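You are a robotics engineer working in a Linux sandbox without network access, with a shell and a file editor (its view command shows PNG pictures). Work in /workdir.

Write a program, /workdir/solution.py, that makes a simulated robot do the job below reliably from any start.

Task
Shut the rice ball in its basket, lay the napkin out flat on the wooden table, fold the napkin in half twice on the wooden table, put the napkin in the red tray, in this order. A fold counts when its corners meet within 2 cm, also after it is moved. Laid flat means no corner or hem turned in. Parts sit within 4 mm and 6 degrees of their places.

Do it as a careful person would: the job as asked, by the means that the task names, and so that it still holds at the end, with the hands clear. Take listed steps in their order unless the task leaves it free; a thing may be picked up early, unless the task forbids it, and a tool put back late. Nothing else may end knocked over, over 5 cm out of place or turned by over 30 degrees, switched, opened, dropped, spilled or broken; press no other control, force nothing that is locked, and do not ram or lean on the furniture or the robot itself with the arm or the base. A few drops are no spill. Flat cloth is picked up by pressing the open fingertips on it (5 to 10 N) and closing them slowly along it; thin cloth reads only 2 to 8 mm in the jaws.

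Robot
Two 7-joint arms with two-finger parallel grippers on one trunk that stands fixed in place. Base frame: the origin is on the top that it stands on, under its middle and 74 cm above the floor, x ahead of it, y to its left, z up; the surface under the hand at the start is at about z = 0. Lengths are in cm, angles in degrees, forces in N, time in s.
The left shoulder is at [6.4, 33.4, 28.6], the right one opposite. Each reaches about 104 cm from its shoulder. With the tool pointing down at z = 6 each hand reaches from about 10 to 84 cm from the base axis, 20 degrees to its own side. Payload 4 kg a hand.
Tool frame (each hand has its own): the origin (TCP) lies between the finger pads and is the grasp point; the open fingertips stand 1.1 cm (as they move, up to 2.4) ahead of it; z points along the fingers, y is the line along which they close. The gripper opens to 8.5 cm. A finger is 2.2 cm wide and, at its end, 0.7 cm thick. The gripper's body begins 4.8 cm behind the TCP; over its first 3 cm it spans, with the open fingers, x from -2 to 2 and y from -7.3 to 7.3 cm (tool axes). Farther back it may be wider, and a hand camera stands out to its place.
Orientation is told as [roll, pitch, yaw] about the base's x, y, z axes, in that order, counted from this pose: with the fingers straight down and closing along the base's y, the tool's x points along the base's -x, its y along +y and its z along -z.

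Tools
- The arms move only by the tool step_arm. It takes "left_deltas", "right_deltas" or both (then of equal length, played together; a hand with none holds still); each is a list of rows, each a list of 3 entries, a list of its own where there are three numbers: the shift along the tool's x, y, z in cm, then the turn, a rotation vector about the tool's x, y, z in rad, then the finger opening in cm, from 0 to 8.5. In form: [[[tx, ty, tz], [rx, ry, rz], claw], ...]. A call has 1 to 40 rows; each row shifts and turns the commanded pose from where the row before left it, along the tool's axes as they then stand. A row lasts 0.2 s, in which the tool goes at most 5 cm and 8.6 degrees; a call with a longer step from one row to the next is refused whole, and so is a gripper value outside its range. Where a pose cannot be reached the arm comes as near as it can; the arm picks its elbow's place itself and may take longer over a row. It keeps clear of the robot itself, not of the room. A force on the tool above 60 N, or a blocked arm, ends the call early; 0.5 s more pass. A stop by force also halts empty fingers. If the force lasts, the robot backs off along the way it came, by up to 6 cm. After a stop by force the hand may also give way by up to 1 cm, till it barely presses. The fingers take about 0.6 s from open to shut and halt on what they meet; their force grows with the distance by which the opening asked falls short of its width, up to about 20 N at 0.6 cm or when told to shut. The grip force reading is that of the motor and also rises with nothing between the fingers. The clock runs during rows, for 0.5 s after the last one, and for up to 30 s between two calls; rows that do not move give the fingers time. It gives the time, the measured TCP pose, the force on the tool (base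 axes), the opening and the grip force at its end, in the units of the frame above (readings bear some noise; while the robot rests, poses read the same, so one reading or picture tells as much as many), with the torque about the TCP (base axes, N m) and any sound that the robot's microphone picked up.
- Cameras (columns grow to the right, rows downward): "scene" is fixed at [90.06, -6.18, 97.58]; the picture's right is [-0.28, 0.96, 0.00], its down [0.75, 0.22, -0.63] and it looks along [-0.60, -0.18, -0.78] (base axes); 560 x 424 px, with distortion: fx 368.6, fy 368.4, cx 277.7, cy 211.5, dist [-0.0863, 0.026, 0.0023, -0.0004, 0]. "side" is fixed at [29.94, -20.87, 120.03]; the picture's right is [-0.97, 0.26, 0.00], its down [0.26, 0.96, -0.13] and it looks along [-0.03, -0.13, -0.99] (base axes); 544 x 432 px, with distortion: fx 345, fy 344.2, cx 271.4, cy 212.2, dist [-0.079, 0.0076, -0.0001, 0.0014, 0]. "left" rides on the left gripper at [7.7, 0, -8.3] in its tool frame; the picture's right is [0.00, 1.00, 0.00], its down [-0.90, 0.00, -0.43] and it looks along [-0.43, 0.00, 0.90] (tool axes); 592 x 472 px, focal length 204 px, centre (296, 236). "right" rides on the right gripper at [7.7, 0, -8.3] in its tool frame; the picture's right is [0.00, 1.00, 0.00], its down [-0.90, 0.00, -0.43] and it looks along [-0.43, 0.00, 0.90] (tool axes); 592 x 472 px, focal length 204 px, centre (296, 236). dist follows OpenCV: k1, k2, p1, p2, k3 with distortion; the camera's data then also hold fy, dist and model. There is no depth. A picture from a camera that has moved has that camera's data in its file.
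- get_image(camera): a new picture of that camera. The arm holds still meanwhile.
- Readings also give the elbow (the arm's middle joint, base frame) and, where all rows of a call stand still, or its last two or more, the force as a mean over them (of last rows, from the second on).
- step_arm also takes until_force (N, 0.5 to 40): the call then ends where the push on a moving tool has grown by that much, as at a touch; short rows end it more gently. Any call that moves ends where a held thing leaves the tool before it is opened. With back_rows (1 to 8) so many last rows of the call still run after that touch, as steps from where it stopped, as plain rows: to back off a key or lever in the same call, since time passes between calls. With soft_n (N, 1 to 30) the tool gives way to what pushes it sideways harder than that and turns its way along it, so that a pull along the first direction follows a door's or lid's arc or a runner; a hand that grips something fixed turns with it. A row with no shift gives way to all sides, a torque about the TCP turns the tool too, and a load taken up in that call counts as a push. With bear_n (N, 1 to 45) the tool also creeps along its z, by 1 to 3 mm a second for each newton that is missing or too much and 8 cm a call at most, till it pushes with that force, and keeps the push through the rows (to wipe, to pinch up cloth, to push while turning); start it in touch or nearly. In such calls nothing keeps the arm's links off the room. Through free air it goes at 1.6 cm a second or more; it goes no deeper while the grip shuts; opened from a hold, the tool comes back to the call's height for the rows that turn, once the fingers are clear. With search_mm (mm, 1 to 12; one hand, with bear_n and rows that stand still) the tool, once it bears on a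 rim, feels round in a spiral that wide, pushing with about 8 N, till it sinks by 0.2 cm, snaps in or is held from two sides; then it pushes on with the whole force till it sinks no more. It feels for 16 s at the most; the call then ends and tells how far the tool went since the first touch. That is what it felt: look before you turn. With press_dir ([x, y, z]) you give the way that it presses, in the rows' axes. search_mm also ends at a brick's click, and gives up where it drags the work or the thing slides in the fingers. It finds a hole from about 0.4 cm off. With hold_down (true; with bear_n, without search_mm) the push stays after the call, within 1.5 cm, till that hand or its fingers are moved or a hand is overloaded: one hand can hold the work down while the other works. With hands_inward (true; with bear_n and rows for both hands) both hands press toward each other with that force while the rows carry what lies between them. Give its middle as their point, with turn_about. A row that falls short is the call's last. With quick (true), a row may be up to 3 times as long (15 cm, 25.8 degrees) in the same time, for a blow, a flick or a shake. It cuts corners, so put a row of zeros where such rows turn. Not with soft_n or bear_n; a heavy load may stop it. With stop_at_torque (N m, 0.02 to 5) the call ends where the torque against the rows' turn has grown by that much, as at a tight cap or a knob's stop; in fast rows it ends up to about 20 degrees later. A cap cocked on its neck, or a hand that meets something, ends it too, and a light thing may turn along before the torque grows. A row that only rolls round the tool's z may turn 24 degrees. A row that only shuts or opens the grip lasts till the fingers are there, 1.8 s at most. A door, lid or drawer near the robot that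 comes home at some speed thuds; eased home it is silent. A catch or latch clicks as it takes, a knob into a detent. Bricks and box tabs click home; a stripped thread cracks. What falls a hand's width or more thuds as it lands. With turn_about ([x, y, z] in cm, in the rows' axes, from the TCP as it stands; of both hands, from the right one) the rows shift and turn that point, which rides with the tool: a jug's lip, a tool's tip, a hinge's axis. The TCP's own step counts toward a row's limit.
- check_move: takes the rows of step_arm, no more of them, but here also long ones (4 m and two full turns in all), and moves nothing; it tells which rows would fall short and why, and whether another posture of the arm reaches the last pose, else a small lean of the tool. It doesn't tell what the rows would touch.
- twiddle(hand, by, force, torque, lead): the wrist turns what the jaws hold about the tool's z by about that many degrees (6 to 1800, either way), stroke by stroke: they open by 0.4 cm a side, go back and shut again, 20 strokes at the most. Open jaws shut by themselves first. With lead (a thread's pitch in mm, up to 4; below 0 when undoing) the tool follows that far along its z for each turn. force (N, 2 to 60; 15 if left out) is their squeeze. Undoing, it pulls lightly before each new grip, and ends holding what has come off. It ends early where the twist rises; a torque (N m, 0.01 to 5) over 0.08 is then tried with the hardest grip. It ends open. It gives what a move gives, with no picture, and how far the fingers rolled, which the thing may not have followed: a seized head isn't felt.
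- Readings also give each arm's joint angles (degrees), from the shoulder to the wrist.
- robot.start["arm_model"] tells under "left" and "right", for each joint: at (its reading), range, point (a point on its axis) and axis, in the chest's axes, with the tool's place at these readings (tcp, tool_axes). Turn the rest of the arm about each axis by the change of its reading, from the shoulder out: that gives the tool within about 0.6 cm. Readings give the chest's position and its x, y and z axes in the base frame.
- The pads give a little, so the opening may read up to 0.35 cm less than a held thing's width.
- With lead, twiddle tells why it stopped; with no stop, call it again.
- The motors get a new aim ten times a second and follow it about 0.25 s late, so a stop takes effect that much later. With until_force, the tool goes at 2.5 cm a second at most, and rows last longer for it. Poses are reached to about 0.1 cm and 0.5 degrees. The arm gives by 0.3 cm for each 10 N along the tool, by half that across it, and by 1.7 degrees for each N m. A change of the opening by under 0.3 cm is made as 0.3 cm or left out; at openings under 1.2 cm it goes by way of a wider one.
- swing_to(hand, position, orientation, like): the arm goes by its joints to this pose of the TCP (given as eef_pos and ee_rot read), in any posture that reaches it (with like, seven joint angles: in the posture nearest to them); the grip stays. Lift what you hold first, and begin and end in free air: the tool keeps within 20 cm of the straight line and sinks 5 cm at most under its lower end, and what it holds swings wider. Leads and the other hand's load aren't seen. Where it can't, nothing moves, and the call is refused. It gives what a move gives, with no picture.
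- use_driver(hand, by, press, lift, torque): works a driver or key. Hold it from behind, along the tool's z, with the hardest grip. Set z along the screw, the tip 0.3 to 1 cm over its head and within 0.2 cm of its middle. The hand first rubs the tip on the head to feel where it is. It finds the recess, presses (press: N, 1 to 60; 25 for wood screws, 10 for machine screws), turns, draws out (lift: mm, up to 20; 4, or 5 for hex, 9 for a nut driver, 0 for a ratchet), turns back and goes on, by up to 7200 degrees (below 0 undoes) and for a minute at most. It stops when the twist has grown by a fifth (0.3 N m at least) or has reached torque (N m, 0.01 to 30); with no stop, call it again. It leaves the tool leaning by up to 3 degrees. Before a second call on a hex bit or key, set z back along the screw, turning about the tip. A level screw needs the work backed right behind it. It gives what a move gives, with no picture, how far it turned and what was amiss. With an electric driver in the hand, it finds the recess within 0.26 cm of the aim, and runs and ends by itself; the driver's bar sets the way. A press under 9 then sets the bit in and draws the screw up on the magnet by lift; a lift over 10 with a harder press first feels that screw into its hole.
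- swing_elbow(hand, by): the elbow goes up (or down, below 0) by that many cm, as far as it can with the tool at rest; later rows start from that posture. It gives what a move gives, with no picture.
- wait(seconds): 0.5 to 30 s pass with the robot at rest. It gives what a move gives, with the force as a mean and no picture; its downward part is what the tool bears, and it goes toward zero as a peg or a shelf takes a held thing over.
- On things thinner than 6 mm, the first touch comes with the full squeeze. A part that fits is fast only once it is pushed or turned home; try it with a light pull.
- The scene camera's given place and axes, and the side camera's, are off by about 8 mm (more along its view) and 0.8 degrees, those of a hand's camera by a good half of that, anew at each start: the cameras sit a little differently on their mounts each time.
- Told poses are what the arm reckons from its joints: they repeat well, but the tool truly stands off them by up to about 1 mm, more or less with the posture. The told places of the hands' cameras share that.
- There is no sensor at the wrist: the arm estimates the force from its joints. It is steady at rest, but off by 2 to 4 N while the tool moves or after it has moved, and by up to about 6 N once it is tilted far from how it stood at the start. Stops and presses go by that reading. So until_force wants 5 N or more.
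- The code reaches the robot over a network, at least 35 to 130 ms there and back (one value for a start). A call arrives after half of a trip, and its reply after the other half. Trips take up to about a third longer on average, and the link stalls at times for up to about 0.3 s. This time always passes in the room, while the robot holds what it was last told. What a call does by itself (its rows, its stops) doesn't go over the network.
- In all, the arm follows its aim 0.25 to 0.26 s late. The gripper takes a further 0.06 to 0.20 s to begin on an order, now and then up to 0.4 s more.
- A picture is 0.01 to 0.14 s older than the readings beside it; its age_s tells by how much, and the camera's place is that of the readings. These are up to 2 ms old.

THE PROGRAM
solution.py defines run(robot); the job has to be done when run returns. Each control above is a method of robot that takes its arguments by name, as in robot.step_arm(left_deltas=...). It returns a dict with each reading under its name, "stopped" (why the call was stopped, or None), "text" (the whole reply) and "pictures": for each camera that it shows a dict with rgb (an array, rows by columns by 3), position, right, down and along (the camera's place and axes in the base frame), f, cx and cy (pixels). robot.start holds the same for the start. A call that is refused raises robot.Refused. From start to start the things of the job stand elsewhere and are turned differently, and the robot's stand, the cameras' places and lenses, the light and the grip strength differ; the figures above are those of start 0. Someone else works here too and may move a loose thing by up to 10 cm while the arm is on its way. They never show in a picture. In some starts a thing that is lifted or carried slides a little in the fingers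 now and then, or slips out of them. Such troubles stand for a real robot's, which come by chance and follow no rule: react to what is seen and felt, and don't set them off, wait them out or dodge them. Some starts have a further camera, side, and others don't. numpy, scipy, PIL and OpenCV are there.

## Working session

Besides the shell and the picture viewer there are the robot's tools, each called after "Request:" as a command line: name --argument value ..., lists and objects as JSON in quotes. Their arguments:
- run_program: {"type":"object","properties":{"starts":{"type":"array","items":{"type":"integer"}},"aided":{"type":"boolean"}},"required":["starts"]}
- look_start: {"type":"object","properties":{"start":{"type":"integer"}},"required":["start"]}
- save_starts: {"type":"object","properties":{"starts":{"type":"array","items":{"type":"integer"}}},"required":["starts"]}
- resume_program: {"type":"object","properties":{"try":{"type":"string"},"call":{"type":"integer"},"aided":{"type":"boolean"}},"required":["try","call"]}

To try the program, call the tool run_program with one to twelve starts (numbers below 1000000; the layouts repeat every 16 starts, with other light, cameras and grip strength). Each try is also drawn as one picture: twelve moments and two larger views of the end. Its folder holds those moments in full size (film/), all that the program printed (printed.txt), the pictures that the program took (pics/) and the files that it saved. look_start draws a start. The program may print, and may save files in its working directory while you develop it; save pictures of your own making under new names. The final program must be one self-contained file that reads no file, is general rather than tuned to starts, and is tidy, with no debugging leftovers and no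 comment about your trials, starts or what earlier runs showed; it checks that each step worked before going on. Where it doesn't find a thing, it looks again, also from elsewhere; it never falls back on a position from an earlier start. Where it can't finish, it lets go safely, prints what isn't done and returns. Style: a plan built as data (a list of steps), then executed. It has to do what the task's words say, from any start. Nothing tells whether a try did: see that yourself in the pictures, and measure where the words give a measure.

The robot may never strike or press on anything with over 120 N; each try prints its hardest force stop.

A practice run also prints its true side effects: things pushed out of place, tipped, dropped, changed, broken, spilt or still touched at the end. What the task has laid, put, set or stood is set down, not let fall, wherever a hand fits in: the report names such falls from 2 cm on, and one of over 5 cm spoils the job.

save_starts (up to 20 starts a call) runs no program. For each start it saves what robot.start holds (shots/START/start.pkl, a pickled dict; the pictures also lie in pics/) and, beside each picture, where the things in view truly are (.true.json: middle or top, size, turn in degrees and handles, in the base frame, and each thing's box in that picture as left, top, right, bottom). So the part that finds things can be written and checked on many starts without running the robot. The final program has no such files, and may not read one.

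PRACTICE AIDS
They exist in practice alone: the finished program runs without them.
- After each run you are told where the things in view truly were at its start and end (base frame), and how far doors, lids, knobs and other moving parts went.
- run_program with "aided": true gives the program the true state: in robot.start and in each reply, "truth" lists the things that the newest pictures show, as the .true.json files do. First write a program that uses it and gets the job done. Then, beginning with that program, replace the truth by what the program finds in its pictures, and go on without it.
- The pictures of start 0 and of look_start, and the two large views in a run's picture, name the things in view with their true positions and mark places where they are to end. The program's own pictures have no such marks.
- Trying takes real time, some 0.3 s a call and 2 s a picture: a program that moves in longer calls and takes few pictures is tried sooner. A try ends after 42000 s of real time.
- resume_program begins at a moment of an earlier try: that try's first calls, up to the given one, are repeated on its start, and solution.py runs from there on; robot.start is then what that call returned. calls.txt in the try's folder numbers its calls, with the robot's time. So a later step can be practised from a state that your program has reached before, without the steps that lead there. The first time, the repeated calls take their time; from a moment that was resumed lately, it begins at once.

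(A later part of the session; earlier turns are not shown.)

```bash
cd /workdir && cat src/10_geometry.py src/20_rig.py
```

```text
from collections import namedtuple

import cv2
import numpy as np
from scipy.ndimage import gaussian_filter1d, maximum_filter1d
from scipy.optimize import least_squares
from scipy.spatial.transform import Rotation

# ---------------------------------------------------------------- geometry

HANDS = ("left", "right")
SIDE = {"left": 1, "right": -1}
OTHER = {"left": "right", "right": "left"}
TOOL_DOWN = np.diag([-1.0, 1.0, -1.0])
CAMERA_ON_TOOL = np.array([7.7, 0.0, -8.3])
WRIST_TO_TCP = 31.0
SHUT_TIP = 2.45          # how far the shut fingertips stand ahead of the TCP
FINGER_WIDTH = 2.2
FINGER_THICKNESS = 0.7
FINGERTIP_EDGES = np.array([[-1.1, 0.0, 1.1], [0.96, 0.0, 1.1]])     # of the open jaws, far from the camera and near it


class Failed(Exception):
    """A step cannot be finished."""


def unit(v):
    v = np.asarray(v, float)
    return v / (np.linalg.norm(v) + 1e-12)


def dist(a, b):
    return float(np.linalg.norm(np.asarray(a, float) - np.asarray(b, float)))


def heading(v):
    return float(np.degrees(np.arctan2(v[1], v[0])))


def toward(degrees):
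    return np.array([np.cos(np.radians(degrees)), np.sin(np.radians(degrees))])


def left_of(v):
    return np.array([-v[1], v[0]])


def cross(a, b):
    return a[..., 0] * b[..., 1] - a[..., 1] * b[..., 0]


def wrap(angle, period=360.0):
    return (angle + period / 2) % period - period / 2


class Pose(namedtuple("Pose", "p yaw lean")):
    """TCP place, heading, and the fingers' lean as a level vector in degrees."""

    @classmethod
    def of(cls, p, turn):
        """The pose that a rotation makes of the one with the fingers straight down."""
        down = turn.apply([0.0, 0.0, -1.0])
        at = cls(np.array(p, float), 0.0, unit(down[:2]) * np.degrees(np.arccos(np.clip(-down[2], -1.0, 1.0))))
        return at._replace(yaw=heading((at.tilt.inv() * turn).apply([1.0, 0.0, 0.0])))

    @property
    def tilt(self):
        return Rotation.from_rotvec([self.lean[1], -self.lean[0], 0.0], degrees=True)

    @property
    def turn(self):
        return self.tilt * Rotation.from_euler("z", self.yaw, degrees=True)

    @property
    def axes(self):
        return self.turn.as_matrix() @ TOOL_DOWN

    @property
    def camera(self):
        return self.p + self.axes @ CAMERA_ON_TOOL

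    @property
    def tips(self):
        return self.p + self.axes[:, 2] * SHUT_TIP

    def shifted(self, xy=(0.0, 0.0), z=0.0):
        return self._replace(p=self.p + np.r_[xy, z])

    def at_height(self, z):
        return self._replace(p=np.r_[self.p[:2], z])


def pose(xy, z, yaw, lean=(0.0, 0.0)):
    return Pose(np.r_[np.asarray(xy, float)[:2], z], float(yaw), np.asarray(lean, float))


def tip_pose(xy, height, yaw, lean=(0.0, 0.0)):
    """The pose that has the shut fingertips over xy, that high above the table."""
    at = pose(xy, height, yaw, lean)
    edge = FINGER_WIDTH / 2 * abs(at.axes[2, 0]) + FINGER_THICKNESS * abs(at.axes[2, 1])
    return at._replace(p=at.p - at.axes[:, 2] * SHUT_TIP + [0.0, 0.0, edge])


# ---------------------------------------------------------------- the arms

class Arm:
    """Kinematics of one arm, from the model that the robot reports."""

    def __init__(self, start, hand):
        model = start["arm_model"][hand]
        origin, frame = np.array(start["chest position"]), np.array(start["chest axes"])
        self.zero = np.array(model["at"], float)
        self.points = origin + np.array(model["point"]) @ frame
        self.axes = np.array([unit(a) for a in np.array(model["axis"]) @ frame])
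        self.tcp = origin + np.array(model["tcp"]) @ frame
        self.tool = (np.array(model["tool_axes"]) @ frame).T
        self.base = self.points[0, :2]
        self.shoulder = np.r_[self.base, self.points[1, 2]]

    def forward(self, joints):
        turn, shift = np.eye(3), np.zeros(3)
        steps = Rotation.from_rotvec(self.axes * (joints - self.zero)[:, None], degrees=True)
        for step, point in zip(steps.as_matrix(), self.points):
            shift = shift + turn @ (point - step @ point)
            turn = turn @ step
        return turn @ self.tcp + shift, turn @ self.tool

    def bearing(self, p):
        return heading(np.asarray(p)[:2] - self.base)

    def elbow(self, at):
        """The wrist's and the elbow's place for a pose, with the elbow straight above the line to the wrist."""
        wrist = at.p - at.axes[:, 2] * WRIST_TO_TCP
        out = wrist - self.shoulder
        far, upper, fore = np.linalg.norm(out), dist(*self.points[[1, 3]]), dist(*self.points[[3, 5]])
        rise = np.arcsin(out[2] / far) + np.arccos(np.clip((upper ** 2 + far ** 2 - fore ** 2) / (2 * upper * far), -1, 1))
        return wrist, self.shoulder + upper * np.r_[unit(out[:2]) * np.cos(rise), np.sin(rise)]

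    def stop(self, at):
        """The heading at which the last joint would stand at its stop."""
        wrist, elbow = self.elbow(at)
        out = unit(wrist[:2] - self.base)
        forearm = np.r_[out * max((wrist - elbow)[:2] @ out, 10.0), wrist[2] - elbow[2]]
        return heading(out) + wrap(heading(at.tilt.inv().apply(forearm)) - heading(out))

    def unwind(self, at):
        """The same pose, its heading counted within the range of the last joint."""
        stop = self.stop(at)
        return at._replace(yaw=stop + (at.yaw - stop) % 360.0)

    def wrist_room(self, at):
        """Degrees left before the last joint's stop; the heading is taken as it is counted."""
        return 175.0 - abs(at.yaw - self.stop(at) - 180.0)

    def cramped(self, at):
        """Whether the wrist is too near the shoulder, or the elbow swings out toward the walls behind and on the left."""
        wrist, elbow = self.elbow(at)
        reach = (elbow - self.shoulder)[:2] @ unit(wrist[:2] - self.base)
        return dist(wrist, self.shoulder) < 25.5 or reach < -9.0 or elbow[1] > abs(self.base[1]) + 1.5

    def posture(self, at, near, swivel):
        """Joint angles for a pose, near the given ones, with the third joint at that swivel."""
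        goal = at.axes

        def miss(free):
            p, axes = self.forward(np.insert(free, 2, swivel))
            return np.r_[p - at.p, 20.0 * Rotation.from_matrix(axes @ goal.T).as_rotvec()]

        return np.insert(least_squares(miss, np.delete(near, 2), max_nfev=30).x, 2, swivel)

    def upright_posture(self, at):
        """Joint angles for a pose with the elbow straight above the line to the hand."""
        at, sense = self.unwind(at), self.axes[0, 2]
        near = [sense * self.bearing(at.p), 25.0, 0.0, 95.0, 0.0, 60.0, sense * (at.yaw - self.stop(at) - 180.0)]
        return self.posture(at, near, 0.0)


class Rig:
    """Moves the hands through poses in the base frame and keeps the last readings."""

    def __init__(self, robot):
        self.robot = robot
        self.state = robot.start
        self.arms = {h: Arm(robot.start, h) for h in HANDS}
        self.asked = {h: min(8.5, self.gap(h)) if self.gap(h) > 1.0 else 0.0 for h in HANDS}
        self.mounts = {h: np.zeros(3) for h in HANDS}

    def gap(self, hand):
        return self.state[hand + "_finger_gap"]

    def force(self, hand):
        return np.array(self.state.get(hand + "_mean force", self.state[hand + "_force"]))

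    def pose(self, hand):
        at = Pose.of(self.state[hand + "_eef_pos"], Rotation.from_euler("xyz", self.state[hand + "_ee_rot"], degrees=True))
        arm = self.arms[hand]
        counted = arm.stop(at) + 180.0 + arm.axes[0, 2] * self.state[hand + "_joint angles"][6]
        return at._replace(yaw=counted + wrap(at.yaw - counted))

    def picture(self, camera):
        picture = self.robot.get_image(camera=camera)["pictures"][camera]
        if camera not in HANDS: return picture  #DEV
        return dict(remounted(picture, self.mounts[camera]), gap=self.gap(camera))

    def wait(self, seconds):
        self.state = self.robot.wait(seconds=seconds)

    def play(self, rows, **options):
        """Runs rows for one or both hands; tells whether they ran without a stop."""
        count = len(next(iter(rows.values())))
        for i in range(0, count, 40):
            part = {h + "_deltas": r[i:i + 40] for h, r in rows.items()}
            self.state = self.robot.step_arm(**part, **options)
            if self.state["stopped"]:
                return False
        return True

    def fingers(self, hands, gaps, drifts=None, **options):
        """Steps the fingers through the given openings; a hand with a drift moves that far in step with them."""
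        rows = {}
        for hand in hands:
            shares = np.diff([self.asked[hand], *gaps]) / (gaps[-1] - self.asked[hand] or 1.0)
            shift = np.r_[(drifts or {}).get(hand, np.zeros(2)), 0.0][:3] @ self.pose(hand).axes
            rows[hand] = [[(share * shift).tolist(), [0.0] * 3, float(gap)] for share, gap in zip(shares, gaps)]
            self.asked[hand] = float(gaps[-1])
        return self.play(rows, **options)

    def rows(self, ways, speed):
        """Rows along waypoints, in step for all hands given and eased at both ends."""
        knots = {h: np.array([np.r_[w.p, w.yaw, w.lean] for w in [self.pose(h), *map(self.arms[h].unwind, way)]])
                 for h, way in ways.items()}
        legs = 1e-3
        for k in knots.values():
            d = np.diff(k, axis=0)
            shift = np.linalg.norm(d[:, :3], axis=1) / speed
            coupling = np.sqrt(1.0 + np.radians(np.linalg.norm(k[:, 4:], axis=1).max()) / 2)
            turn = np.linalg.norm(d[:, 3:], axis=1) * coupling / 8.3
            legs = np.maximum(legs, np.maximum(shift, turn))
        marks = np.r_[0.0, np.cumsum(legs)]
        count = 1
        while True:
            pace = np.minimum(np.minimum(np.arange(count), np.arange(count)[::-1]) + 1, 3) / 3.0
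            if pace.sum() >= marks[-1]:
                break
            count += 1
        along = np.r_[0.0, np.cumsum(pace)] / pace.sum() * marks[-1]
        rows = {}
        for hand, k in knots.items():
            line = np.array([np.interp(along, marks, column) for column in k.T]).T
            poses = [Pose(v[:3], v[3], v[4:]) for v in line]
            rows[hand] = [[(a.axes.T @ (b.p - a.p)).tolist(),
                           Rotation.from_matrix(a.axes.T @ b.axes).as_rotvec().tolist(),
                           self.asked[hand]] for a, b in zip(poses, poses[1:])]
        return rows

    def arrived(self, hand, goal):
        now = self.pose(hand)
        return dist(now.p, goal.p) < 1.0 and np.trace(now.axes.T @ goal.axes) > 2.99

    def sweep(self, ways, speed=4.0, gap=None, **options):
        """Moves through waypoints (speed in cm a row); tells whether the hands arrived."""
        if gap is not None:
            self.asked.update({h: float(gap) for h in ways})
        self.play(self.rows(ways, speed), **options)
        return all(self.arrived(h, way[-1]) for h, way in ways.items())

    def go(self, hand, *way, **options):
        return self.sweep({hand: way}, **options)

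    def elbow_sag(self, hand):
        """How far the elbow stands off the upright plane through shoulder and wrist."""
        arm, now = self.arms[hand], self.pose(hand)
        out = unit((now.p - now.axes[:, 2] * WRIST_TO_TCP)[:2] - arm.base)
        return abs(cross(out, np.array(self.state[hand + "_elbow"][:2]) - arm.base))

    def raise_elbow(self, hand):
        if self.elbow_sag(hand) > 7.0:
            self.state = self.robot.swing_elbow(hand=hand, by=20.0)

    def swing(self, hand, at, joints):
        """Takes the arm by its joints to a pose in that posture; tells whether it could."""
        turn = at.turn.as_euler("xyz", degrees=True)
        try:
            self.state = self.robot.swing_to(hand=hand, position=at.p.tolist(), orientation=turn.tolist(), like=joints.tolist())
        except self.robot.Refused:
            return False
        return True

    def tuck_elbow(self, hand):
        """Swivels the elbow inward, ahead of a move that lets it drift outward."""
        at = self.pose(hand)
        self.swing(hand, at, self.arms[hand].posture(at, self.state[hand + "_joint angles"], 20.0))

    def plain_way(self, hand, goal):
        """Whether the hand can go straight to the pose with no risk of the elbow drifting aside."""
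        arm, now = self.arms[hand], self.pose(hand)
        swing = wrap(arm.bearing(goal.p) - arm.bearing(now.p))
        return abs(swing) < 60.0 and abs(goal.yaw - now.yaw - swing) < 100.0 and self.elbow_sag(hand) < 8.0

    def travel(self, hand, goal, gap=None, over=14.0):
        """Takes an empty hand to a pose through free air, with its elbow upright."""
        arm, now = self.arms[hand], self.pose(hand)
        goal = arm.unwind(goal)
        top = goal.at_height(max(goal.p[2], over))
        way = [now.at_height(over)] if now.p[2] < over - 1.0 else []
        if not self.plain_way(hand, goal):
            if way:
                self.go(hand, *way)
            way = []
            if not self.swing(hand, top, arm.upright_posture(top)):
                self.raise_elbow(hand)
        return self.go(hand, *way, top, goal, speed=4.8, gap=gap)

    def travel_all(self, goals, gap=None, over=10.0):
        """Takes empty hands to their poses: together where the way is plain, else one after the other."""
        goals = {h: self.arms[h].unwind(g) for h, g in goals.items()}
        if len(goals) > 1 and all(self.plain_way(h, g) for h, g in goals.items()):
            ways = {h: [at.at_height(max(over, at.p[2])) for at in (self.pose(h), g)] + [g] for h, g in goals.items()}
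            if self.sweep(ways, 4.8, gap=gap):
                return True
        order = sorted(goals, key=lambda h: -min(dist(self.pose(other).p[:2], goals[h].p[:2]) for other in HANDS if other != h))
        late = [h for h in order if not self.travel(h, goals[h], gap=gap, over=over)]
        return all([self.travel(h, goals[h], gap=gap, over=over) for h in late])

    def rise(self, hands, by=9.0):
        self.sweep({h: [self.pose(h).shifted(z=by)] for h in hands})

    def pick_yaw(self, hand, xy, yaw, turn=0.0, later=()):
        """The heading or its opposite, whichever leaves the wrist room, also after a turn at the later places."""
        arm, now = self.arms[hand], self.pose(hand).yaw

        def worth(choice):
            first = arm.unwind(pose(xy, 5.0, choice))
            rooms = [arm.wrist_room(at) for at in [first] + [pose(place, 5.0, first.yaw + turn) for place in later]]
            return min(*rooms, 45.0) - 0.05 * abs(first.yaw - now), first.yaw

        return max(worth(yaw), worth(yaw + 180.0))[1]

    def reachable(self, hand, xy, height, yaw, level=True):
        """A fingertip pose that leans, if need be, to keep the wrist off the arm's own column.

        With level, it leans only so that both open fingertips stay equally high; else the fingers point backward.
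        """
        arm = self.arms[hand]
        way = toward(yaw) * np.sign((arm.base - np.asarray(xy)[:2]) @ toward(yaw)) if level else toward(180.0)
        for lean in range(0, 31, 2):
            at = tip_pose(xy, height, yaw, way * lean)
            if not arm.cramped(at):
                break
        return at

    def free_yaw(self, hand, xy, multiple=1):
        """The heading nearest to the present one that leaves the wrist room over xy."""
        arm, now = self.arms[hand], self.pose(hand).yaw
        free = [yaw for yaw in range(-180, 541, multiple) if arm.wrist_room(pose(xy, 5.0, yaw)) > 35.0]
        return min(free, key=lambda yaw: abs(yaw - now))

    def look_pose(self, hand, xy, height, yaw=None, lean=3.0):
        """The pose that has the hand's camera at that height over xy, or as little beyond it as the arm needs."""
        arm, yaw = self.arms[hand], self.free_yaw(hand, xy) if yaw is None else yaw
        at = pose(xy, height, yaw, -lean * toward(yaw))
        at = at._replace(p=at.p - at.axes @ CAMERA_ON_TOOL)
        further = [at.shifted(step * unit(xy - arm.base + (5.0, 0.0))) for step in range(25)]
        return next((at for at in further if not arm.cramped(at)), further[0])
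```

```bash
cd /workdir && cat src/35_cloth_view.py src/36_weave_view.py src/60_job.py; cat dev/t50.py
```

```text
# ---------------------------------------------------------------- seeing the napkin

NAPKIN = 35.0            # side of the napkin
CHECK = NAPKIN / 20      # side of one of its checks

# u and v run along the two edges; match tells how well the checks fit a true corner that lies
# flat, and blue which of the two edges has a blue stripe along it.
Corner = namedtuple("Corner", "tip u v match blue")


class Cloth:
    """The napkin as one top view shows it."""

    def __init__(self, view, mask):
        self.view, self.mask = view, mask
        self.outline = view.outline(mask)
        self.area = mask.sum() * view.step ** 2
        self.middle = view.grid[mask].mean(0)
        self.depth = view.distance_from(~mask)
        self.corners = sorted(self.find_corners(), key=lambda c: -c.match)

    @classmethod
    def find(cls, view, allowed, least, glossy):
        """The blue checks and the pale ones among them, told by their colour from the wood and from gleams on the tray."""
        usable = view.seen & allowed
        lit = usable & (view.light > 45)
        if lit.sum() < 500:
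            return None
        wood = np.percentile(view.warmth[lit], 85)
        blue = view.morph(usable & (view.warmth < wood - 0.95) & (view.rgb[..., 2] > 45), cv2.MORPH_OPEN, 0.2)
        if blue.sum() * view.step ** 2 < least / 5:
            return None
        away = view.distance_from(blue)
        core = view.morph(blue, cv2.MORPH_CLOSE, 2.0)
        white = np.percentile(view.warmth[core], 85)
        around = (lit & (away > 3.5) & (away < 8.0) & (abs(view.warmth - wood) < 0.3)).astype(np.float32)
        window = (int(20 / view.step),) * 2
        local = (cv2.blur(view.warmth * around, window) + 1e-3 * wood) / (cv2.blur(around, window) + 1e-3)
        bright = view.light > 0.3 * np.percentile(view.light[core], 85)
        pale = usable & (view.warmth < (white + local) / 2) & (away < 3.2) & (bright | core)
        pale &= ~glossy | (view.redness < np.percentile(view.redness[core], 85) + 0.06)
        mask = filled_part(view.morph(pale, cv2.MORPH_OPEN, 0.2), blue)
        return cls(view, mask) if mask.sum() * view.step ** 2 > least else None

    def inside(self, places):
        """How far inside the outline the places lie."""
        return self.view.at(self.depth, places)

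    def weave(self, tip, u, v, size=5.2):
        """How well the checks fit those of a corner at tip, and which edges are blue."""
        a, b = np.meshgrid(*[np.arange(0.3, size, 0.2)] * 2, indexing="ij")
        seen = -self.view.at(self.view.warmth, tip + a[..., None] * u + b[..., None] * v)
        seen = unit(seen - seen.mean())
        fits = []
        for blue in ((0, 0), (0, 1), (1, 0), (1, 1)):
            p, q = (b // CHECK + blue[0]) % 2, (a // CHECK + blue[1]) % 2
            model = 0.25 * (p + q) + 0.5 * p * q
            fits.append((float((unit(model - model.mean()) * seen).sum()), blue))
        return max(fits)

    def find_corners(self):
        line, count = self.outline, len(self.outline)
        ahead, behind = np.roll(line, -25, 0) - line, line - np.roll(line, 25, 0)
        turn = np.degrees(np.arctan2(cross(behind, ahead), (behind * ahead).sum(1)))
        for i in np.flatnonzero((turn > 45) & (turn == maximum_filter1d(turn, 31, mode="wrap"))):
            a, u = fit_line(line[(i + np.arange(6, 50)) % count])
            b, v = fit_line(line[(i - np.arange(6, 50)) % count])
            angle = np.degrees(np.arctan2(cross(u, v), u @ v))
            if 25 < angle < 140:
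                tip = a + u * cross(b - a, v) / cross(u, v)
                tip = tip if dist(tip, line[i]) < 1.0 else line[i]
                match, blue = self.weave(tip, u, v)
                yield Corner(tip, u, v, match - max(0.0, abs(angle - 90) - 28) / 100, blue)

    def quad(self):
        """The four points of the outline that span the most, anticlockwise."""
        points = self.outline[::2]
        hull = points[np.sort(cv2.convexHull(points.astype(np.float32), returnPoints=False)[:, 0])]
        across = hull[None] - hull[:, None]
        sides = cross(across[:, :, None], across[:, None, :])
        i, k = np.unravel_index(np.argmax(sides.max(2) - sides.min(2)), sides.shape[:2])
        return hull[[i, sides[i, k].argmin(), k, sides[i, k].argmax()]]

    def ends(self):
        """The rear and the front pair of those four points, the left one of each first."""
        corners = sorted(self.quad(), key=lambda p: p[0])
        return [np.array(sorted(pair, key=lambda p: -p[1])) for pair in (corners[:2], corners[2:])]

    def corner_at(self, point, within=1.5):
        near = [c for c in self.corners if dist(c.tip, point) < within]
        return near[0] if near else None


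class Weave:
    """The lattice of blue checks on the napkin's top layer; it maps the table to the cloth and back.

    Cloth coordinates are in cm, the first running roughly along x and the second along y.
    """

    def __init__(self, cloth):
        self.cloth = cloth
        view = cloth.view
        blue = (view.warmth < np.mean(np.percentile(view.warmth[cloth.mask], [10, 50]))) & cloth.mask
        _, _, stats, middles = cv2.connectedComponentsWithStats(view.morph(blue, cv2.MORPH_OPEN, 0.3).astype(np.uint8))
        size = stats[:, cv2.CC_STAT_AREA] * (view.step / CHECK) ** 2
        self.places, self.marks = self.chain(view.place(middles[(size > 0.4) & (size < 1.5)]))

    @staticmethod
    def chain(spots):
        """Numbers the spots from the middle outward, each by its step from a neighbour."""
        steps = (spots[:, None] - spots[None]).reshape(-1, 2) @ [1.0, 1.0j]
        steps = steps[abs(abs(steps) - 2 * CHECK) < 0.5]
        if len(steps) < 8:
            return np.zeros((0, 2)), np.zeros((0, 2))
        first = toward(np.degrees(np.angle((steps ** 4).sum())) / 4)
        frame = 2 * CHECK * np.array([first, left_of(first)])
        found = {(0, 0): int(np.linalg.norm(spots - spots.mean(0), axis=1).argmin())}
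        queue = [(0, 0)]
        for i, k in queue:
            for step in ((1, 0), (0, 1), (-1, 0), (0, -1)):
                cell = (i + step[0], k + step[1])
                off = np.linalg.norm(spots - spots[found[i, k]] - step @ frame, axis=1)
                if cell not in found and off.min() < 0.9 and off.argmin() not in found.values():
                    found[cell] = int(off.argmin())
                    queue.append(cell)
        return spots[list(found.values())], 2 * CHECK * np.array(list(found), float)

    @staticmethod
    def carry(points, source, target):
        """Maps points by the affine map that fits the pairs nearest to each."""
        offset = source[None] - np.atleast_2d(points)[:, None]
        far = (offset ** 2).sum(-1)
        weight = np.exp((far.min(1, keepdims=True) - far) / 18.0) + 1e-4
        design = np.concatenate([np.ones(far.shape + (1,)), offset], -1)
        weighted = (design * weight[..., None]).transpose(0, 2, 1)
        fit = np.linalg.solve(weighted @ design + 1e-6 * np.eye(3), weighted @ target)
        return fit[:, 0].reshape(np.shape(points))

    def on_table(self, marks):
        return self.carry(marks, self.marks, self.places)

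    def on_cloth(self, places):
        return self.carry(places, self.places, self.marks)

    @property
    def whole(self):
        """Whether every row and every column of blue checks shows."""
        return len(self.marks) >= 85 and np.allclose(np.ptp(self.marks, axis=0), NAPKIN - 2 * CHECK)

    @property
    def middle(self):
        """The napkin's middle in cloth coordinates; it lies half a check off the middle of the blue ones."""
        checks = (self.marks.min(0) + self.marks.max(0)) / 2
        seen = np.percentile(self.on_cloth(self.cloth.outline[::3]), [10, 90], axis=0).mean(0)
        return checks - np.where(checks > seen, 1, -1) * CHECK / 2

    def shortfall(self, place):
        """By how much the outline falls short of the napkin's corner that is nearest to the place."""
        middle = self.middle
        way = unit(np.sign(self.on_cloth(place) - middle))
        return NAPKIN / 2 ** 0.5 - ((self.on_cloth(self.cloth.outline) - middle) @ way).max()

    def spread_out(self):
        """Whether all of the napkin shows: the blue checks, and every corner and hem around them."""
        if not self.whole:
            return False
        border = abs(self.on_cloth(self.cloth.outline) - self.middle)
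        hems = border[border.min(1) < NAPKIN / 2 - 2.5].max(1)
        log('   SHORT', np.array([self.shortfall(c) for c in self.cloth.quad()]), NAPKIN / 2 - hems.min())  #DEV
        return max(map(self.shortfall, self.cloth.quad())) < 0.9 and hems.min() > NAPKIN / 2 - 0.9

    def corner_whole(self, corner, signs):
        """Whether the check at a corner, which points along the signs, has its own colour and no edge running across it."""
        view, out = self.cloth.view, unit(signs)
        line = corner - np.outer(np.arange(0.65, 1.9, 0.1), out)
        strips = [self.on_table(line + aside * left_of(out)) for aside in np.arange(-0.25, 0.3, 0.1)]
        shade = np.log(view.at(view.light, strips)).mean(0)
        own, twin = view.at(view.warmth, self.on_table(np.array([line[2], corner - 2.5 * CHECK * np.array(signs)])))
        log('   MARK corner', signs, 'hue %.2f steep %.2f' % (own - twin, abs(shade[3:] - shade[:-3]).max()), corner_truth(self.on_table(corner)))  #DEV
        return abs(own - twin) < 0.3 and abs(shade[3:] - shade[:-3]).max() < 0.13

    def middle_line(self, inset):
        """The rear and the front end of the line between two rows of checks that halves the napkin."""
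        outline = self.on_cloth(self.cloth.outline[::3])
        across = (np.round(np.percentile(outline[:, 1], [8, 92]).mean() / CHECK - 0.5) + 0.5) * CHECK
        along = outline[abs(outline[:, 1] - across) < 2.5, 0]
        return self.on_table(np.array([[along.min() + inset, across], [along.max() - inset, across]]))


def crease_offset(picture, at, nearest):
    """The step from the jaws' middle to the border between two rows of checks.

    The checks are read on both sides of the jaws, from nearest outward, so that it
    works over the flat cloth and on a ridge that has been pinched up alike.
    """
    view = TopView(picture, at.tips, 7.0, step=0.05)
    across = unit(at.axes[:2, 1])
    strip = at.tips[:2] - np.outer(np.arange(0.0, 1.2, 0.1), toward(at.yaw))
    waves = 1.0
    for side in (1, -1):
        steps = side * (nearest + np.arange(0.025, 2 * CHECK, 0.05))
        shade = view.at(view.warmth, strip[:, None] + np.outer(steps, across)).mean(0)
        waves = waves * (shade @ np.exp(1j * np.pi * steps / CHECK))
    return across * np.angle(-waves) * CHECK / (2 * np.pi)


def drift(before, after, place, way):
    """How far the checks around a place have been dragged along way between two pictures, up to a check and a half."""
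    along, across = np.arange(-2 * CHECK, 2 * CHECK, CHECK / 6), np.arange(-CHECK, CHECK, CHECK / 6)
    patch = place + along[:, None, None] * way + across[:, None] * left_of(way)
    waves = []
    for picture in (before, after):
        view = TopView(picture, place, 5.0, 0.35)
        shade = view.at(view.warmth, patch).mean(1)
        waves.append((shade - shade.mean()) @ np.exp(1j * np.pi * along / CHECK))
    return 1.0 + wrap(np.angle(waves[1] / waves[0]) * CHECK / np.pi - 1.0, 2 * CHECK)


# ---------------------------------------------------------------- looking about

class Job:
    """The robot, and what it has found out about the things on the table."""

    def __init__(self, robot):
        self.rig = Rig(robot)
        self.table = self.tray = self.tray_home = self.cloth = self.lengths = self.phase = None
        self.places = {}
        self.layings, self.spare_turns = 0, 4

    def picture_over(self, hand, xy, height, yaw=None, lean=5.0):
        self.rig.travel(hand, self.rig.look_pose(hand, xy, height, yaw, lean))
        return self.rig.picture(hand)

    def rest_pose(self, hand):
        """A place at the hand's own side, out of the other's way and view."""
        xy = (37.0, 27.0 if hand == "left" else -36.0)
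        return pose(xy, 24.0, self.rig.free_yaw(hand, xy))

    def rest(self, hand):
        if dist(self.rig.pose(hand).p, self.rest_pose(hand).p) > 2.0:
            self.rig.travel(hand, self.rest_pose(hand))

    def lookouts(self):
        """Two rounds of spots from above which the right hand's camera sees all of the table; the nearest first."""
        corner = np.array([self.table.front, self.table.right])
        rounds = (((-13.0, 14.0), (-38.0, 18.0), (-20.0, 48.0), (-20.0, 82.0)),
                  ((-8.0, 30.0), (-25.0, 8.0), (-30.0, 34.0), (-12.0, 64.0)))
        return [spot for spots in rounds for spot in sorted(corner + spots, key=lambda at: dist(at, self.rig.pose("right").p[:2]))]

    def cloth_in(self, picture, centre, half, z=0.1, beside_tray=True, least=60.0):
        view = TopView(picture, centre, half, z)
        allowed = self.table.holds(view.grid, -0.1)
        for arm in self.rig.arms.values():
            allowed &= np.linalg.norm(view.grid - arm.base, axis=-1) > 7.0
        tray = self.tray.covers(view.grid, 0.7)
        cloth = Cloth.find(view, allowed & ~tray if beside_tray else allowed, least, tray)
        show(cloth)  #DEV
        return cloth

    def view_cloth(self, centre, height, half, z=0.1, hand="right", yaw=None, **options):
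        """Looks down on the napkin with one hand's camera, the other hand being out of the way."""
        rig = self.rig
        above = rig.look_pose(hand, centre, height, rig.free_yaw(hand, centre, 90) if yaw is None else yaw)
        rig.travel_all({OTHER[hand]: self.rest_pose(OTHER[hand]), hand: above})
        self.cloth = self.cloth_in(rig.picture(hand), centre, half, z, **options)
        if self.cloth:
            self.places["napkin"] = self.cloth.middle
        return self.cloth

    def cloth_below(self, hand, z=0.1):
        """The part of the napkin around the place that the hand hovers over."""
        return self.cloth_in(self.rig.picture(hand), self.rig.pose(hand).tips, 11.0, z, least=12.0)

    def has_room(self, spot):
        """Whether the open jaws can be pressed on the table there."""
        return bool(self.table.holds(spot, -0.3) and spot[1] > self.table.right + 9.0 and not self.tray.covers(spot, 4.0)
                    and all(dist(spot, arm.base) > 13.0 for arm in self.rig.arms.values())
                    and dist(spot, self.places.get("basket", (np.inf, 0.0))) > 12.0)

    @property
    def tray_place(self):
        """Where the tray stands while the napkin is worked on: in front of the left arm."""
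        return np.array([self.table.front - 19.0, min(27.5, self.table.left - TRAY / 2 - 2.0)])

    @property
    def work_place(self):
        """The middle of the clear part of the table, where the napkin is laid out."""
        return np.array([self.table.front - 20.5, self.tray_place[1] - 34.5])


def calibrate(rig, hand):
    """Finds how the hand's camera sits on its mount, from two pictures that agree."""
    found, spot = [], rig.arms[hand].base + (26.0, -8.0)
    for shift, z in ((0.0, 13.0), (3.0, 15.0), (0.0, 18.0), (6.0, 17.0), (3.0, 22.0)):
        rig.travel(hand, pose(spot + (shift, 0.0), z, 90.0), gap=8.5)
        error = mount_error(rig.picture(hand), rig.pose(hand), rig.gap(hand))
        log('   CAL', hand, None if error is None else np.round(error * 10))  #DEV
        if error is not None:
            agreeing = [e for e in found if dist(e, error) < 0.15]
            if agreeing:
                rig.mounts[hand] += (agreeing[0] + error) / 2
                return
            found.append(error)
    if found:
        rig.mounts[hand] += np.median(found, axis=0)


def look_about(job):
    """Calibrates both hand cameras and finds the table's edges and the tray."""
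    for hand in HANDS:
        calibrate(job.rig, hand)
    for spot, height in (((40.0, 18.0), 46.0), ((44.0, 20.0), 38.0), ((40.0, 8.0), 50.0), ((46.0, 14.0), 42.0)):
        picture = job.picture_over("left", spot, height, 180.0)
        job.table = job.table or find_table(picture)
        job.tray = job.table and find_tray(picture, job.table, spot, 40.0)
        log('   TABLE', job.table and np.array(job.table) - TRUTH.get('wooden table', {}).get('top', [0, 0])[:2] - [39.85, 69.5])  #DEV
        if job.tray:
            return True
    return False


# ---------------------------------------------------------------- the tray

def look_at_tray(job):
    last = job.tray.middle
    for shift, height in (((2.0, -6.0), 38.0), ((4.0, -10.0), 46.0), ((4.0, -20.0), 46.0), ((10.0, -2.0), 46.0)):
        spot = np.maximum(np.minimum(last + shift, (50.0, job.table.left - 20.0)), (36.0, -12.0))
        tray = find_tray(job.picture_over("left", spot, height, 180.0), job.table, last, 32.0)
        log('   TRAY', tray and tray.middle, tray and tray.turn, TRUTH.get('red tray', {}).get('centre'), TRUTH.get('red tray', {}).get('yaw'))  #DEV
        if tray:
            job.tray = tray
            return tray
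    raise Failed("the tray is not to be seen")


def slide_tray(job, goal, within):
    """Takes the tray by its rim and slides it along the table, till it is seen to stand at the goal."""
    rig = job.rig
    if rig.pose("right").p[1] > -34.0:
        job.rest("right")
    for attempt in range(5):
        tray = look_at_tray(job)
        turn = wrap(goal.turn - tray.turn, 90.0)
        if dist(tray.middle, goal.middle) < within and abs(turn) < 4.0:
            return True
        if attempt < 4 and rig.travel("left", tray.rim_pose(6.5), gap=3.2, over=10.0):
            if rig.go("left", tray.rim_pose(3.4), speed=2.5, until_force=12.0):
                rig.fingers(["left"], [0.0, 0.0])
                if rig.gap("left") > 0.15:
                    job.tray_home = job.tray_home or tray
                    halfway = (min(tray.middle[0], goal.middle[0]), (tray.middle[1] + goal.middle[1]) / 2)
                    way = Tray(np.array(halfway), tray.turn + turn / 2), Tray(goal.middle, tray.turn + turn)
                    rig.go("left", *[at.rim_pose(3.4) for at in way], speed=3.0)
                    job.tray = goal
                rig.fingers(["left"], [2.5])
            rig.rise(["left"])
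    return False


def make_room(job):
    return slide_tray(job, Tray(job.tray_place, 0.0), 1.5)


def return_tray(job):
    return job.tray_home is None or slide_tray(job, job.tray_home, 1.5)
import sys
__name__='x'; exec(open('/workdir/dev/ik.py').read())
def log(*a): pass
rig=type('R',(),dict(arms=arms)); way=np.array([1.,0])
def cp(hand,xy,height,rise,kink,back,guard=True):
    arm, turned = rig.arms[hand], heading(way) - SIDE[hand] * POINT_BACK
    turn = pose(xy, height, turned, toward(turned - SIDE[hand] * 90.0) * SLANT).turn
    for axis, angle in (([*way,0], SIDE[hand] * kink), ([0,0,1.],-SIDE[hand]*back),([*left_of(way),0], -rise)):
        turn = Rotation.from_rotvec(np.array(axis) * angle, degrees=True) * turn
    wf = unit(np.cross(turn.apply([0.0, 0.0, 1.0]), [1.0, 0.0, 0.0]))
    for angle in range(30):
        at = Pose.of(np.r_[xy, height], Rotation.from_rotvec(wf * angle, degrees=True) * turn)
        at = at._replace(p=at.p - at.axes[:, 2] * SHUT_TIP)
        if not guard or dist(arm.elbow(at)[0], arm.shoulder) > WRIST_ROOM: break
    return at,angle
h='right'
for s,z,r,sl in TURN_UP+TURN_DOWN:
    xy=np.array([57.85-33*s,-17]); old=flank_pose(rig,h,xy,z,way,r,sl)
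    fit=least_squares(lambda v:Rotation.from_matrix(cp(h,xy,z,*v,False)[0].axes@old.axes.T).as_rotvec(),[r,-r/3,0]).x
    print(s,z,'old as',fit.round(),'wrist',arms[h].elbow(old)[0].round(),'cam',old.camera.round(1))
NEW=eval(sys.argv[1])
S=json.load(open('/workdir/runs/081_start207/p002_left.json'))['state']
for dx in (0,-5):
  for h,y in (('left',-4),('right',-17)):
    ps=[cp(h,np.array([57.85+dx-33*s,y]),z,*a) for s,z,*a in ((0,0,0,0,0),)+NEW]
    print(dx,h,'eased',[a for _,a in ps]); ps=[arms[h].unwind(p) for p,_ in ps]
    print('  wrist',' '.join(str(arms[h].elbow(p)[0].round().astype(int).tolist()).replace(' ','') for p in ps)); print('  camz',[round(p.camera[2],1) for p in ps],'room',[round(arms[h].wrist_room(p)) for p in ps],'slant',[round(np.linalg.norm(p.lean)) for p in ps])
    q=ik(arms[h],np.array(S[h+'_joint angles']),ps[0]); q=arms[h].posture(ps[0],q,20.)
    e,q1=follow(arms[h],q,ps); print('  elbow',' '.join(str(x.round().astype(int).tolist()).replace(' ','') for x in e),q1.round())
```

```bash
cd /workdir && cat dev/hooks.py dev/from.py; cat dev/t49.py; ls runs | tail -20
```

```text
# ---- dev overlay
import time as _time, json as _json, builtins as _b
_LOG=open('log.txt','a')
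def log(*a):
    _LOG.write(' '.join(str(np.round(x,1).tolist()) if isinstance(x,np.ndarray) else ('%.2f'%x if isinstance(x,float) else str(x)) for x in a).replace(', ',',')+'\n'); _LOG.flush()
TRUTH={}
class Spy:
    def __init__(s,r):
        s.r=r; s.Refused=r.Refused; s.start=s.last=r.start; s.n=0; s.t0=_time.time(); s.keep(r.start)
    def keep(s,o):
        for x in o.get('truth') or []: TRUTH[x['name']]=x
    def __getattr__(s,name):
        f=getattr(s.r,name)
        def call(**kw):
            s.n+=1
            try: o=f(**kw)
            except s.Refused as e:
                log('#%d'%s.n,name,'REFUSED',str(e)[:200]); raise
            s.keep(o)
            if name=='get_image':
                p=o['pictures'][kw['camera']]
                cv2.imwrite('p%03d_%s.png'%(s.n,kw['camera']),p['rgb'][...,::-1])
                _json.dump({'cam':{k:(v.tolist() if isinstance(v,np.ndarray) else v) for k,v in p.items() if k!='rgb'},'truth':TRUTH,'state':{k:v for k,v in getattr(s,'last',s.start).items() if k.startswith(('left_','right_'))}},open('p%03d_%s.json'%(s.n,kw['camera']),'w'))
                log('#%d'%s.n,'pic',kw['camera'])
            elif name!='check_move':
                s.last=o
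                hs=[h for h in HANDS if h+'_deltas' in kw or kw.get('hand')==h]
                extra=[l for l in o['text'].split('\n') if not l.startswith(('left_','right_','chest','time_s','left joints','right joints'))]
                log('#%d t=%.1f %s'%(s.n,o['time_s'],name[:5]),*['%s %s %s g%.2f/%.0f F%s el%s j7=%.0f'%(h[0].upper(),np.round(o[h+'_eef_pos'],1).tolist(),np.round(o[h+'_ee_rot']).astype(int).tolist(),o[h+'_finger_gap'],o[h+'_grasp_force'],np.round(o[h+'_force']).astype(int).tolist(),np.round(o[h+'_elbow']).astype(int).tolist(),o[h+'_joint angles'][6]) for h in hs],'!! '+' / '.join(extra)[:260] if extra else '')
            return o
        return call
def nap(tag=''):
    n=TRUTH.get('napkin')
    if n: log('   NAP',tag,n['own_corners'],n['lies_open'],'top',n['top_z'])
def own(): return np.array(TRUTH['napkin']['own_corners'],float) if 'napkin' in TRUTH else np.zeros((4,3))
LAY=[[42.8, -52.2], [45.5, -45.8], [43.6, -55.7], [45.6, -49.8], [45.1, -48.1], [50.1, -52.0], [46.8, -57.5], [46.9, -50.3], [43.1, -49.0], [47.6, -50.3], [46.6, -53.7], [43.1, -51.7], [50.1, -47.3], [44.1, -49.5], [44.6, -47.0], [50.4, -50.7]]
def layout():
    return int(np.argmin(np.linalg.norm(np.array(LAY)-TRUTH['rice basket']['centre'][:2],axis=1)))
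def mismatch(tag):
    if 'napkin' in TRUTH:
        oc=own(); log('   MISS',tag,sorted(round(dist(oc[i],oc[j]),1) for i in range(4) for j in range(i)),'top',TRUTH['napkin']['top_z'],'open',TRUTH['napkin']['lies_open'])
SHOWN=[0]
def show(cl):
    SHOWN[0]+=1; nap('v%02d'%SHOWN[0])
    if cl is not None: cv2.imwrite('v%02d.png'%SHOWN[0],draw(cl,own() if 'napkin' in TRUTH else np.zeros((0,3))))
def resumed(robot):
    robot=Spy(robot); job=Job(robot); T=TRUTH; job.rig.picture('scene'); tb=T['wooden table']['top']
    job.table=Table(tb[0]+39.85,tb[1]+69.5); job.tray=job.tray_home=Tray(np.array(T['red tray']['centre'][:2]),wrap(T['red tray']['yaw'],90))
    job.rig.mounts={h:np.array(m) for h,m in MOUNTS[layout()].items()}; job.places['napkin']=C()
    return job
def stack(tag):
    if 'napkin' not in TRUTH: return
    c=own(); m=np.median(c[:,:2],0)
    log('   ST',tag,'%.1f/%.1f'%(max(dist(a,b) for a in c for b in c),max(dist(a[:2],b[:2]) for a in c for b in c)),' '.join('(%.1f %.1f|%.1f)'%(*(p[:2]-m),p[2]) for p in c),'o%.2f t%.1f'%(TRUTH['napkin']['lies_open'],TRUTH['napkin']['top_z']))
def truth_of(name): return np.array(TRUTH.get({'rice ball':'sticky rice ball','lid':'woven lid','basket':'rice basket'}[name],{}).get('centre',[0,0])[:2])
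def C(): return np.array(TRUTH['napkin']['centre'][:2])
def rel(rig,tag):
    if 'napkin' not in TRUTH: return
    c=own(); out=[]
    for h in HANDS:
        at=rig.pose(h)
        for i in range(4):
            if dist(c[i],at.tips)<7: out.append('%s c%d %s'%(h[0],i,np.round((c[i]-at.tips)@at.axes,1).tolist()))
    log('   MARK rel',tag,*out)
def corner_truth(p):
    c=own(); return np.array([np.r_[x[:2]-p,x[2]] for x in c if dist(x[:2],p)<6])
def tray_shots(job):
    try:
        size,outer,tip=open_corner(job,(1,1)); log('   MARK intray',corner_shows(job,tip,(1,1)))
        job.picture_over('right',tip+(11.0,4.0),20.0,200.0,-15.0)
    except (ValueError,IndexError,TypeError) as e: log('   MARK shots failed',repr(e))
def run(robot):
    job=resumed(robot); job.layings=1; names=[s.name for s in PLAN]; index=[s.act.__name__ for s in PLAN].index(V['first'])
    job.phase=np.array(V.get('tc',{}).get(layout(),(0,0)))
    if V.get('park'): make_room(job)
    if V['first'] in ("slide_to_edge","fold_again"): view_folded(job,C()); job.lengths=np.linalg.norm(np.subtract(*job.cloth.ends()),axis=1)
    elif V['first'] in ('lay_out','fold_once'): find_napkin(job)
    for _ in range(V.get('steps',8)):
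        step=PLAN[index]; worked=step.act(job); log('STEP',step.act.__name__,worked,'call',job.rig.robot.n); log('   MARK STEP',step.act.__name__,worked)
        if step.act.__name__==V.get('last','put_in_tray') or not(worked or V.get('redo')): break
        index=index+1 if worked else names.index(step.back or step.name)
__name__='x'; exec(open('dev/t48.py').read())
A=[]
for r in R:
    if 'free' not in r: continue
    c=r['free']; s=r['strip']; d=(c[2]+c[3]-c[0]-c[1])/2
    if abs(d).max()>4: continue
    print(r['n'],'top-bot %.1f %.1f'%tuple(d[:2]),' 3-2 %.1f %.1f'%tuple((c[2]-c[1])[:2]),' 1-2 %.1f %.1f'%tuple((c[0]-c[1])[:2]),' 4-3 %.1f %.1f'%tuple((c[3]-c[2])[:2]),'z',c[:,2])
    A.append(np.r_[d[:2],(c[2]-c[1])[:2],(c[0]-c[1])[:2],(c[3]-c[2])[:2]])
print(np.median(A,0).round(2),np.std(A,0).round(2))
077_start207
078_start207
079_start207
080_start207
081_start207
082_start207
083_start202
084_start205
085_start214
085_start215
085_start216
085_start217
085_start218
085_start219
085_start220
085_start221
085_start222
085_start223
085_start224
085_start225
```

```bash
cd /workdir && for s in 214 223; do echo == $s; python3 dev/t45.py 085_start$s | cut -c1-170 | head -70; done
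```

```text
== 214
== 085_start214
122 lay F Q P[0.2] A0.50 P[0.2] T41.8 laid0.36 D0.85 P[0.2] T32.9 laid0.83 a0.89/0.85
150 lay F H[4,8,9,7]comb P[0.24,0.16] T31.6 laid0.84 a0.90/0.87 a0.93/0.90[0.4,0.1,3.9,0.1] 4.28
191 lay F H[8,9,-11,6]comb P[0.16,0.16] T33.1 laid0.94 a1.00/0.97[0.3,0.0,0.9,0.9] 0.75 a1.02/0.99[0.1,1.3,0.4,0.3] 0.82 a1.03/0.99[0.3,0.3,-0.0,0.9] 0.47 br a1.03/0.99[0
231 lay F H[8,9,8,6]comb P[0.2,0.16] T33.0 laid0.92 a0.99/0.96[1.5,-0.0,0.2,1.2] 1.45 a1.02/0.99[1.8,0.1,0.3,0.6] 1.09 a1.02/0.99[1.0,0.0,0.4,0.6] 0.43 br a1.03/0.99[1.0,
262 lay T H[5,8,8,8]comb P[0.16,0.2] T33.1 laid0.95 a1.00/0.97[-0.0,0.9,0.9,0.1] 1.09 a1.02/0.99[0.2,0.0,1.3,0.4] 0.94 a1.03/0.99[0.9,0.4,0.2,-0.1] 0.32
316 lay F Q P[0.32] A0.30 P[0.36] T27.7 laid0.25 a0.27/0.26
354 lay F Q P[0.28] A0.58 P[0.2] T28.4 laid0.43 D0.84 P[0.2] T26.7 laid0.79 a0.86/0.83
378 lay F H[1,7,4,2]fwd P[0.2,0.16] T32.0 laid0.86 a0.90/0.87[3.9,0.2,1.1,4.7] 3.30 a0.95/0.93[0.9,1.5,4.3,0.0] 3.49
412 lay F H[6,3,-13,8]comb P[0.2,0.24] T31.4 laid0.88 a0.94/0.91[0.5,0.5,0.6,1.1] 1.67 a0.98/0.95[3.4,0.6,0.5,-0.1] 2.79 a1.01/0.98[0.6,0.5,0.0,1.8] 1.48 a1.01/0.98[1.8,0
455 lay F H[1,8,9,7]comb P[0.16,0.2] T32.3 laid0.92 a0.98/0.95[0.7,1.1,2.3,0.5] 1.39 a1.01/0.97[0.7,1.4,0.6,0.4] 0.99 a1.02/0.99[0.5,0.5,0.7,1.3] 0.47 br a1.02/0.99[0.5,0
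493 lay F H[6,7,7,4]fwd P[0.2,0.2] T31.5 laid0.90 a0.96/0.93[1.0,1.2,0.3,1.1] 1.38 a1.01/0.98[-0.1,0.5,0.8,1.6] 0.85 a1.02/0.99[0.0,0.4,0.7,1.1] 0.55 br a1.02/0.99[0.4,0.
535 lay F H[8,6,5,7]comb P[0.2,0.16] T32.7 laid0.94 a0.99/0.96[1.1,0.4,0.2,2.3] 1.29 a1.02/0.99[1.5,0.5,0.2,0.0] 0.83 a1.02/0.99[1.2,0.4,0.2,0.1] 1.01 br a1.02/0.99[0.1,1
582 lay F H[7,3,8,8]fwd P[0.16,0.2] T32.9 laid0.92 a0.99/0.95[1.4,1.3,1.0,0.1] 1.27 a1.01/0.98[0.5,1.0,0.0,1.4] 0.76 a1.02/0.99[0.4,1.5,0.0,1.3] 0.80 br br a1.02/0.98[1.3
619 lay F H[3,8,2,8]comb P[0.2,0.24] T30.0 laid0.88 a0.96/0.93[0.7,2.4,1.2,0.4] 1.29 a1.01/0.98[1.2,0.3,0.7,-0.0] 0.77 a1.02/0.98[1.2,0.4,0.7,0.0] 0.82 br a1.02/0.99[1.5,
668 lay F H[2,9,7,7]comb P[0.2,0.24] T32.8 laid0.91 a0.99/0.97[1.8,2.3,0.8,0.4] 1.40 a1.00/0.97[1.7,1.0,0.8,0.4] 1.13 a1.02/0.99[0.5,1.1,0.5,1.7] 0.80 br br a1.02/0.99[0.
707 lay F H[7,3,8,1]comb P[0.16,0.24] T30.6 laid0.90 a0.94/0.93[3.5,0.4,0.5,1.0] 3.55 a1.01/0.97[2.7,0.4,0.6,0.2] 2.45 a1.02/0.99[1.9,0.3,0.6,0.3] 1.48 br a1.02/0.99[1.5,
== 223
== 085_start223
110 lay F Q P[0.92] A0.44 P[0.2] T34.3 laid0.72 D- a0.76/0.76
132 lay T H[7,7,1,7]comb P[0.16,0.16] T31.5 laid0.89 a0.94/0.91[1.4,-0.1,0.2,0.7] 2.30 a0.99/0.95[0.2,-0.0,0.3,0.4] 0.41
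230 lay F Q P[0.65] a0.15/0.15
268 lay F Q P[1.08] A0.43 P[0.2] T34.5 laid0.46 D0.37 P[0.16] T23.7 laid0.80 a0.85/0.83
309 lay F H[8,8,3,2]fwd P[0.16,0.16] T31.5 laid0.82 a0.90/0.87[4.1,0.0,0.7,1.1] 3.47 a0.98/0.95[4.3,0.1,0.6,1.2] 3.32 a0.98/0.96[4.1,0.1,0.6,1.3] 3.42 br a0.98/0.95[4.0,0
349 lay F H[-12,8,7,3]fwd P[0.2,0.16] T32.6 laid0.90 a0.97/0.94[0.3,1.3,0.9,-0.1] 1.63 a1.00/0.98[0.9,1.4,-0.0,0.4] 1.28 a1.02/0.99[1.0,-0.0,0.4,0.7] 0.91 br a1.01/0.98[-
396 lay F H[7,8,6,3]comb P[0.16,0.2] T32.7 laid0.91 a0.99/0.96[1.3,0.5,1.0,-0.0] 1.49 a1.02/0.98[1.1,0.5,1.0,-0.0] 0.63 a1.02/0.99[1.1,0.5,1.4,-0.1] 0.86 br br a1.02/0.99
435 lay F H[8,8,7,1]comb P[0.2,0.16] T32.6 laid0.94 a0.98/0.95[1.2,0.4,1.1,0.4] 0.70 a1.02/0.99[1.1,0.0,1.6,0.4] 0.68 a1.02/0.98[0.9,0.5,1.4,0.0] 0.75 br a1.02/0.99[0.3,0
469 lay F H[8,8,3,8]comb P[0.2,0.16] T32.2 laid0.92 a0.98/0.95[1.0,0.5,1.1,0.4] 0.81 a1.02/0.99[0.5,1.2,0.3,1.4] 0.62 a1.02/0.98[0.6,0.5,1.5,0.1] 0.85 a1.02/0.98[1.4,0.2,
507 lay F H[3,7,6,8]comb P[0.2,0.16] T31.9 laid0.93 a0.98/0.95[1.1,0.5,1.1,0.5] 0.73 a1.01/0.98[1.2,0.5,1.2,0.2] 0.78 a1.02/0.98[0.8,0.5,1.4,-0.0] 0.80 br a1.02/1.00[1.7,
554 lay F H[2,7,6,7]comb P[0.2,0.2] T32.0 laid0.93 a0.98/0.95[1.1,0.4,1.1,0.3] 0.82 a1.02/0.99[0.4,1.1,0.2,1.4] 0.84 a1.01/0.98[0.8,0.5,1.4,0.0] 0.79 br br a1.02/0.99[0.4
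594 lay F H[8,7,2,7]comb P[0.2,0.16] T32.3 laid0.93 a0.98/0.95[0.4,1.0,0.4,1.0] 0.86 a1.02/0.99[0.7,0.4,1.1,-0.0] 0.34 a1.02/0.99[-0.0,0.6,0.4,1.4] 0.67 br a1.02/0.98[0.6
635 lay F H[6,7,2,7]comb P[0.2,0.16] T31.9 laid0.93 a0.98/0.96[0.4,1.0,0.3,0.9] 0.65 a1.02/0.99[0.9,0.4,1.1,-0.0] 0.47 a1.02/0.98[0.7,0.4,1.5,-0.0] 0.97 br a1.02/1.00[0.6
673 lay F H[6,7,2,7]comb P[0.2,0.16] T31.7 laid0.92 a0.98/0.96[1.2,0.4,1.1,0.8] 1.38 a1.02/0.99[-0.0,0.9,0.4,1.1] 0.75 a1.02/0.99[0.5,1.4,0.0,0.6] 0.76 br a1.02/0.98[0.5,
711 lay F H[6,7,2,7]comb P[0.2,0.16] T31.7 laid0.92 a0.98/0.94[1.0,0.4,1.0,0.7] 1.14 a1.02/1.00[0.4,1.2,0.0,1.4] 1.01 a1.02/0.99[0.8,0.5,1.4,-0.1] 0.69 br a1.02/0.99[0.7,
752 lay F H[6,7,2,7]comb P[0.2,0.16] T31.6 laid0.93 a0.99/0.95[1.0,0.4,1.1,0.7] 1.18 a1.02/0.98[0.9,0.4,1.2,-0.0] 0.86 a1.02/0.99[0.7,0.4,1.3,0.0] 0.63 br a1.02/0.98[0.0,
```

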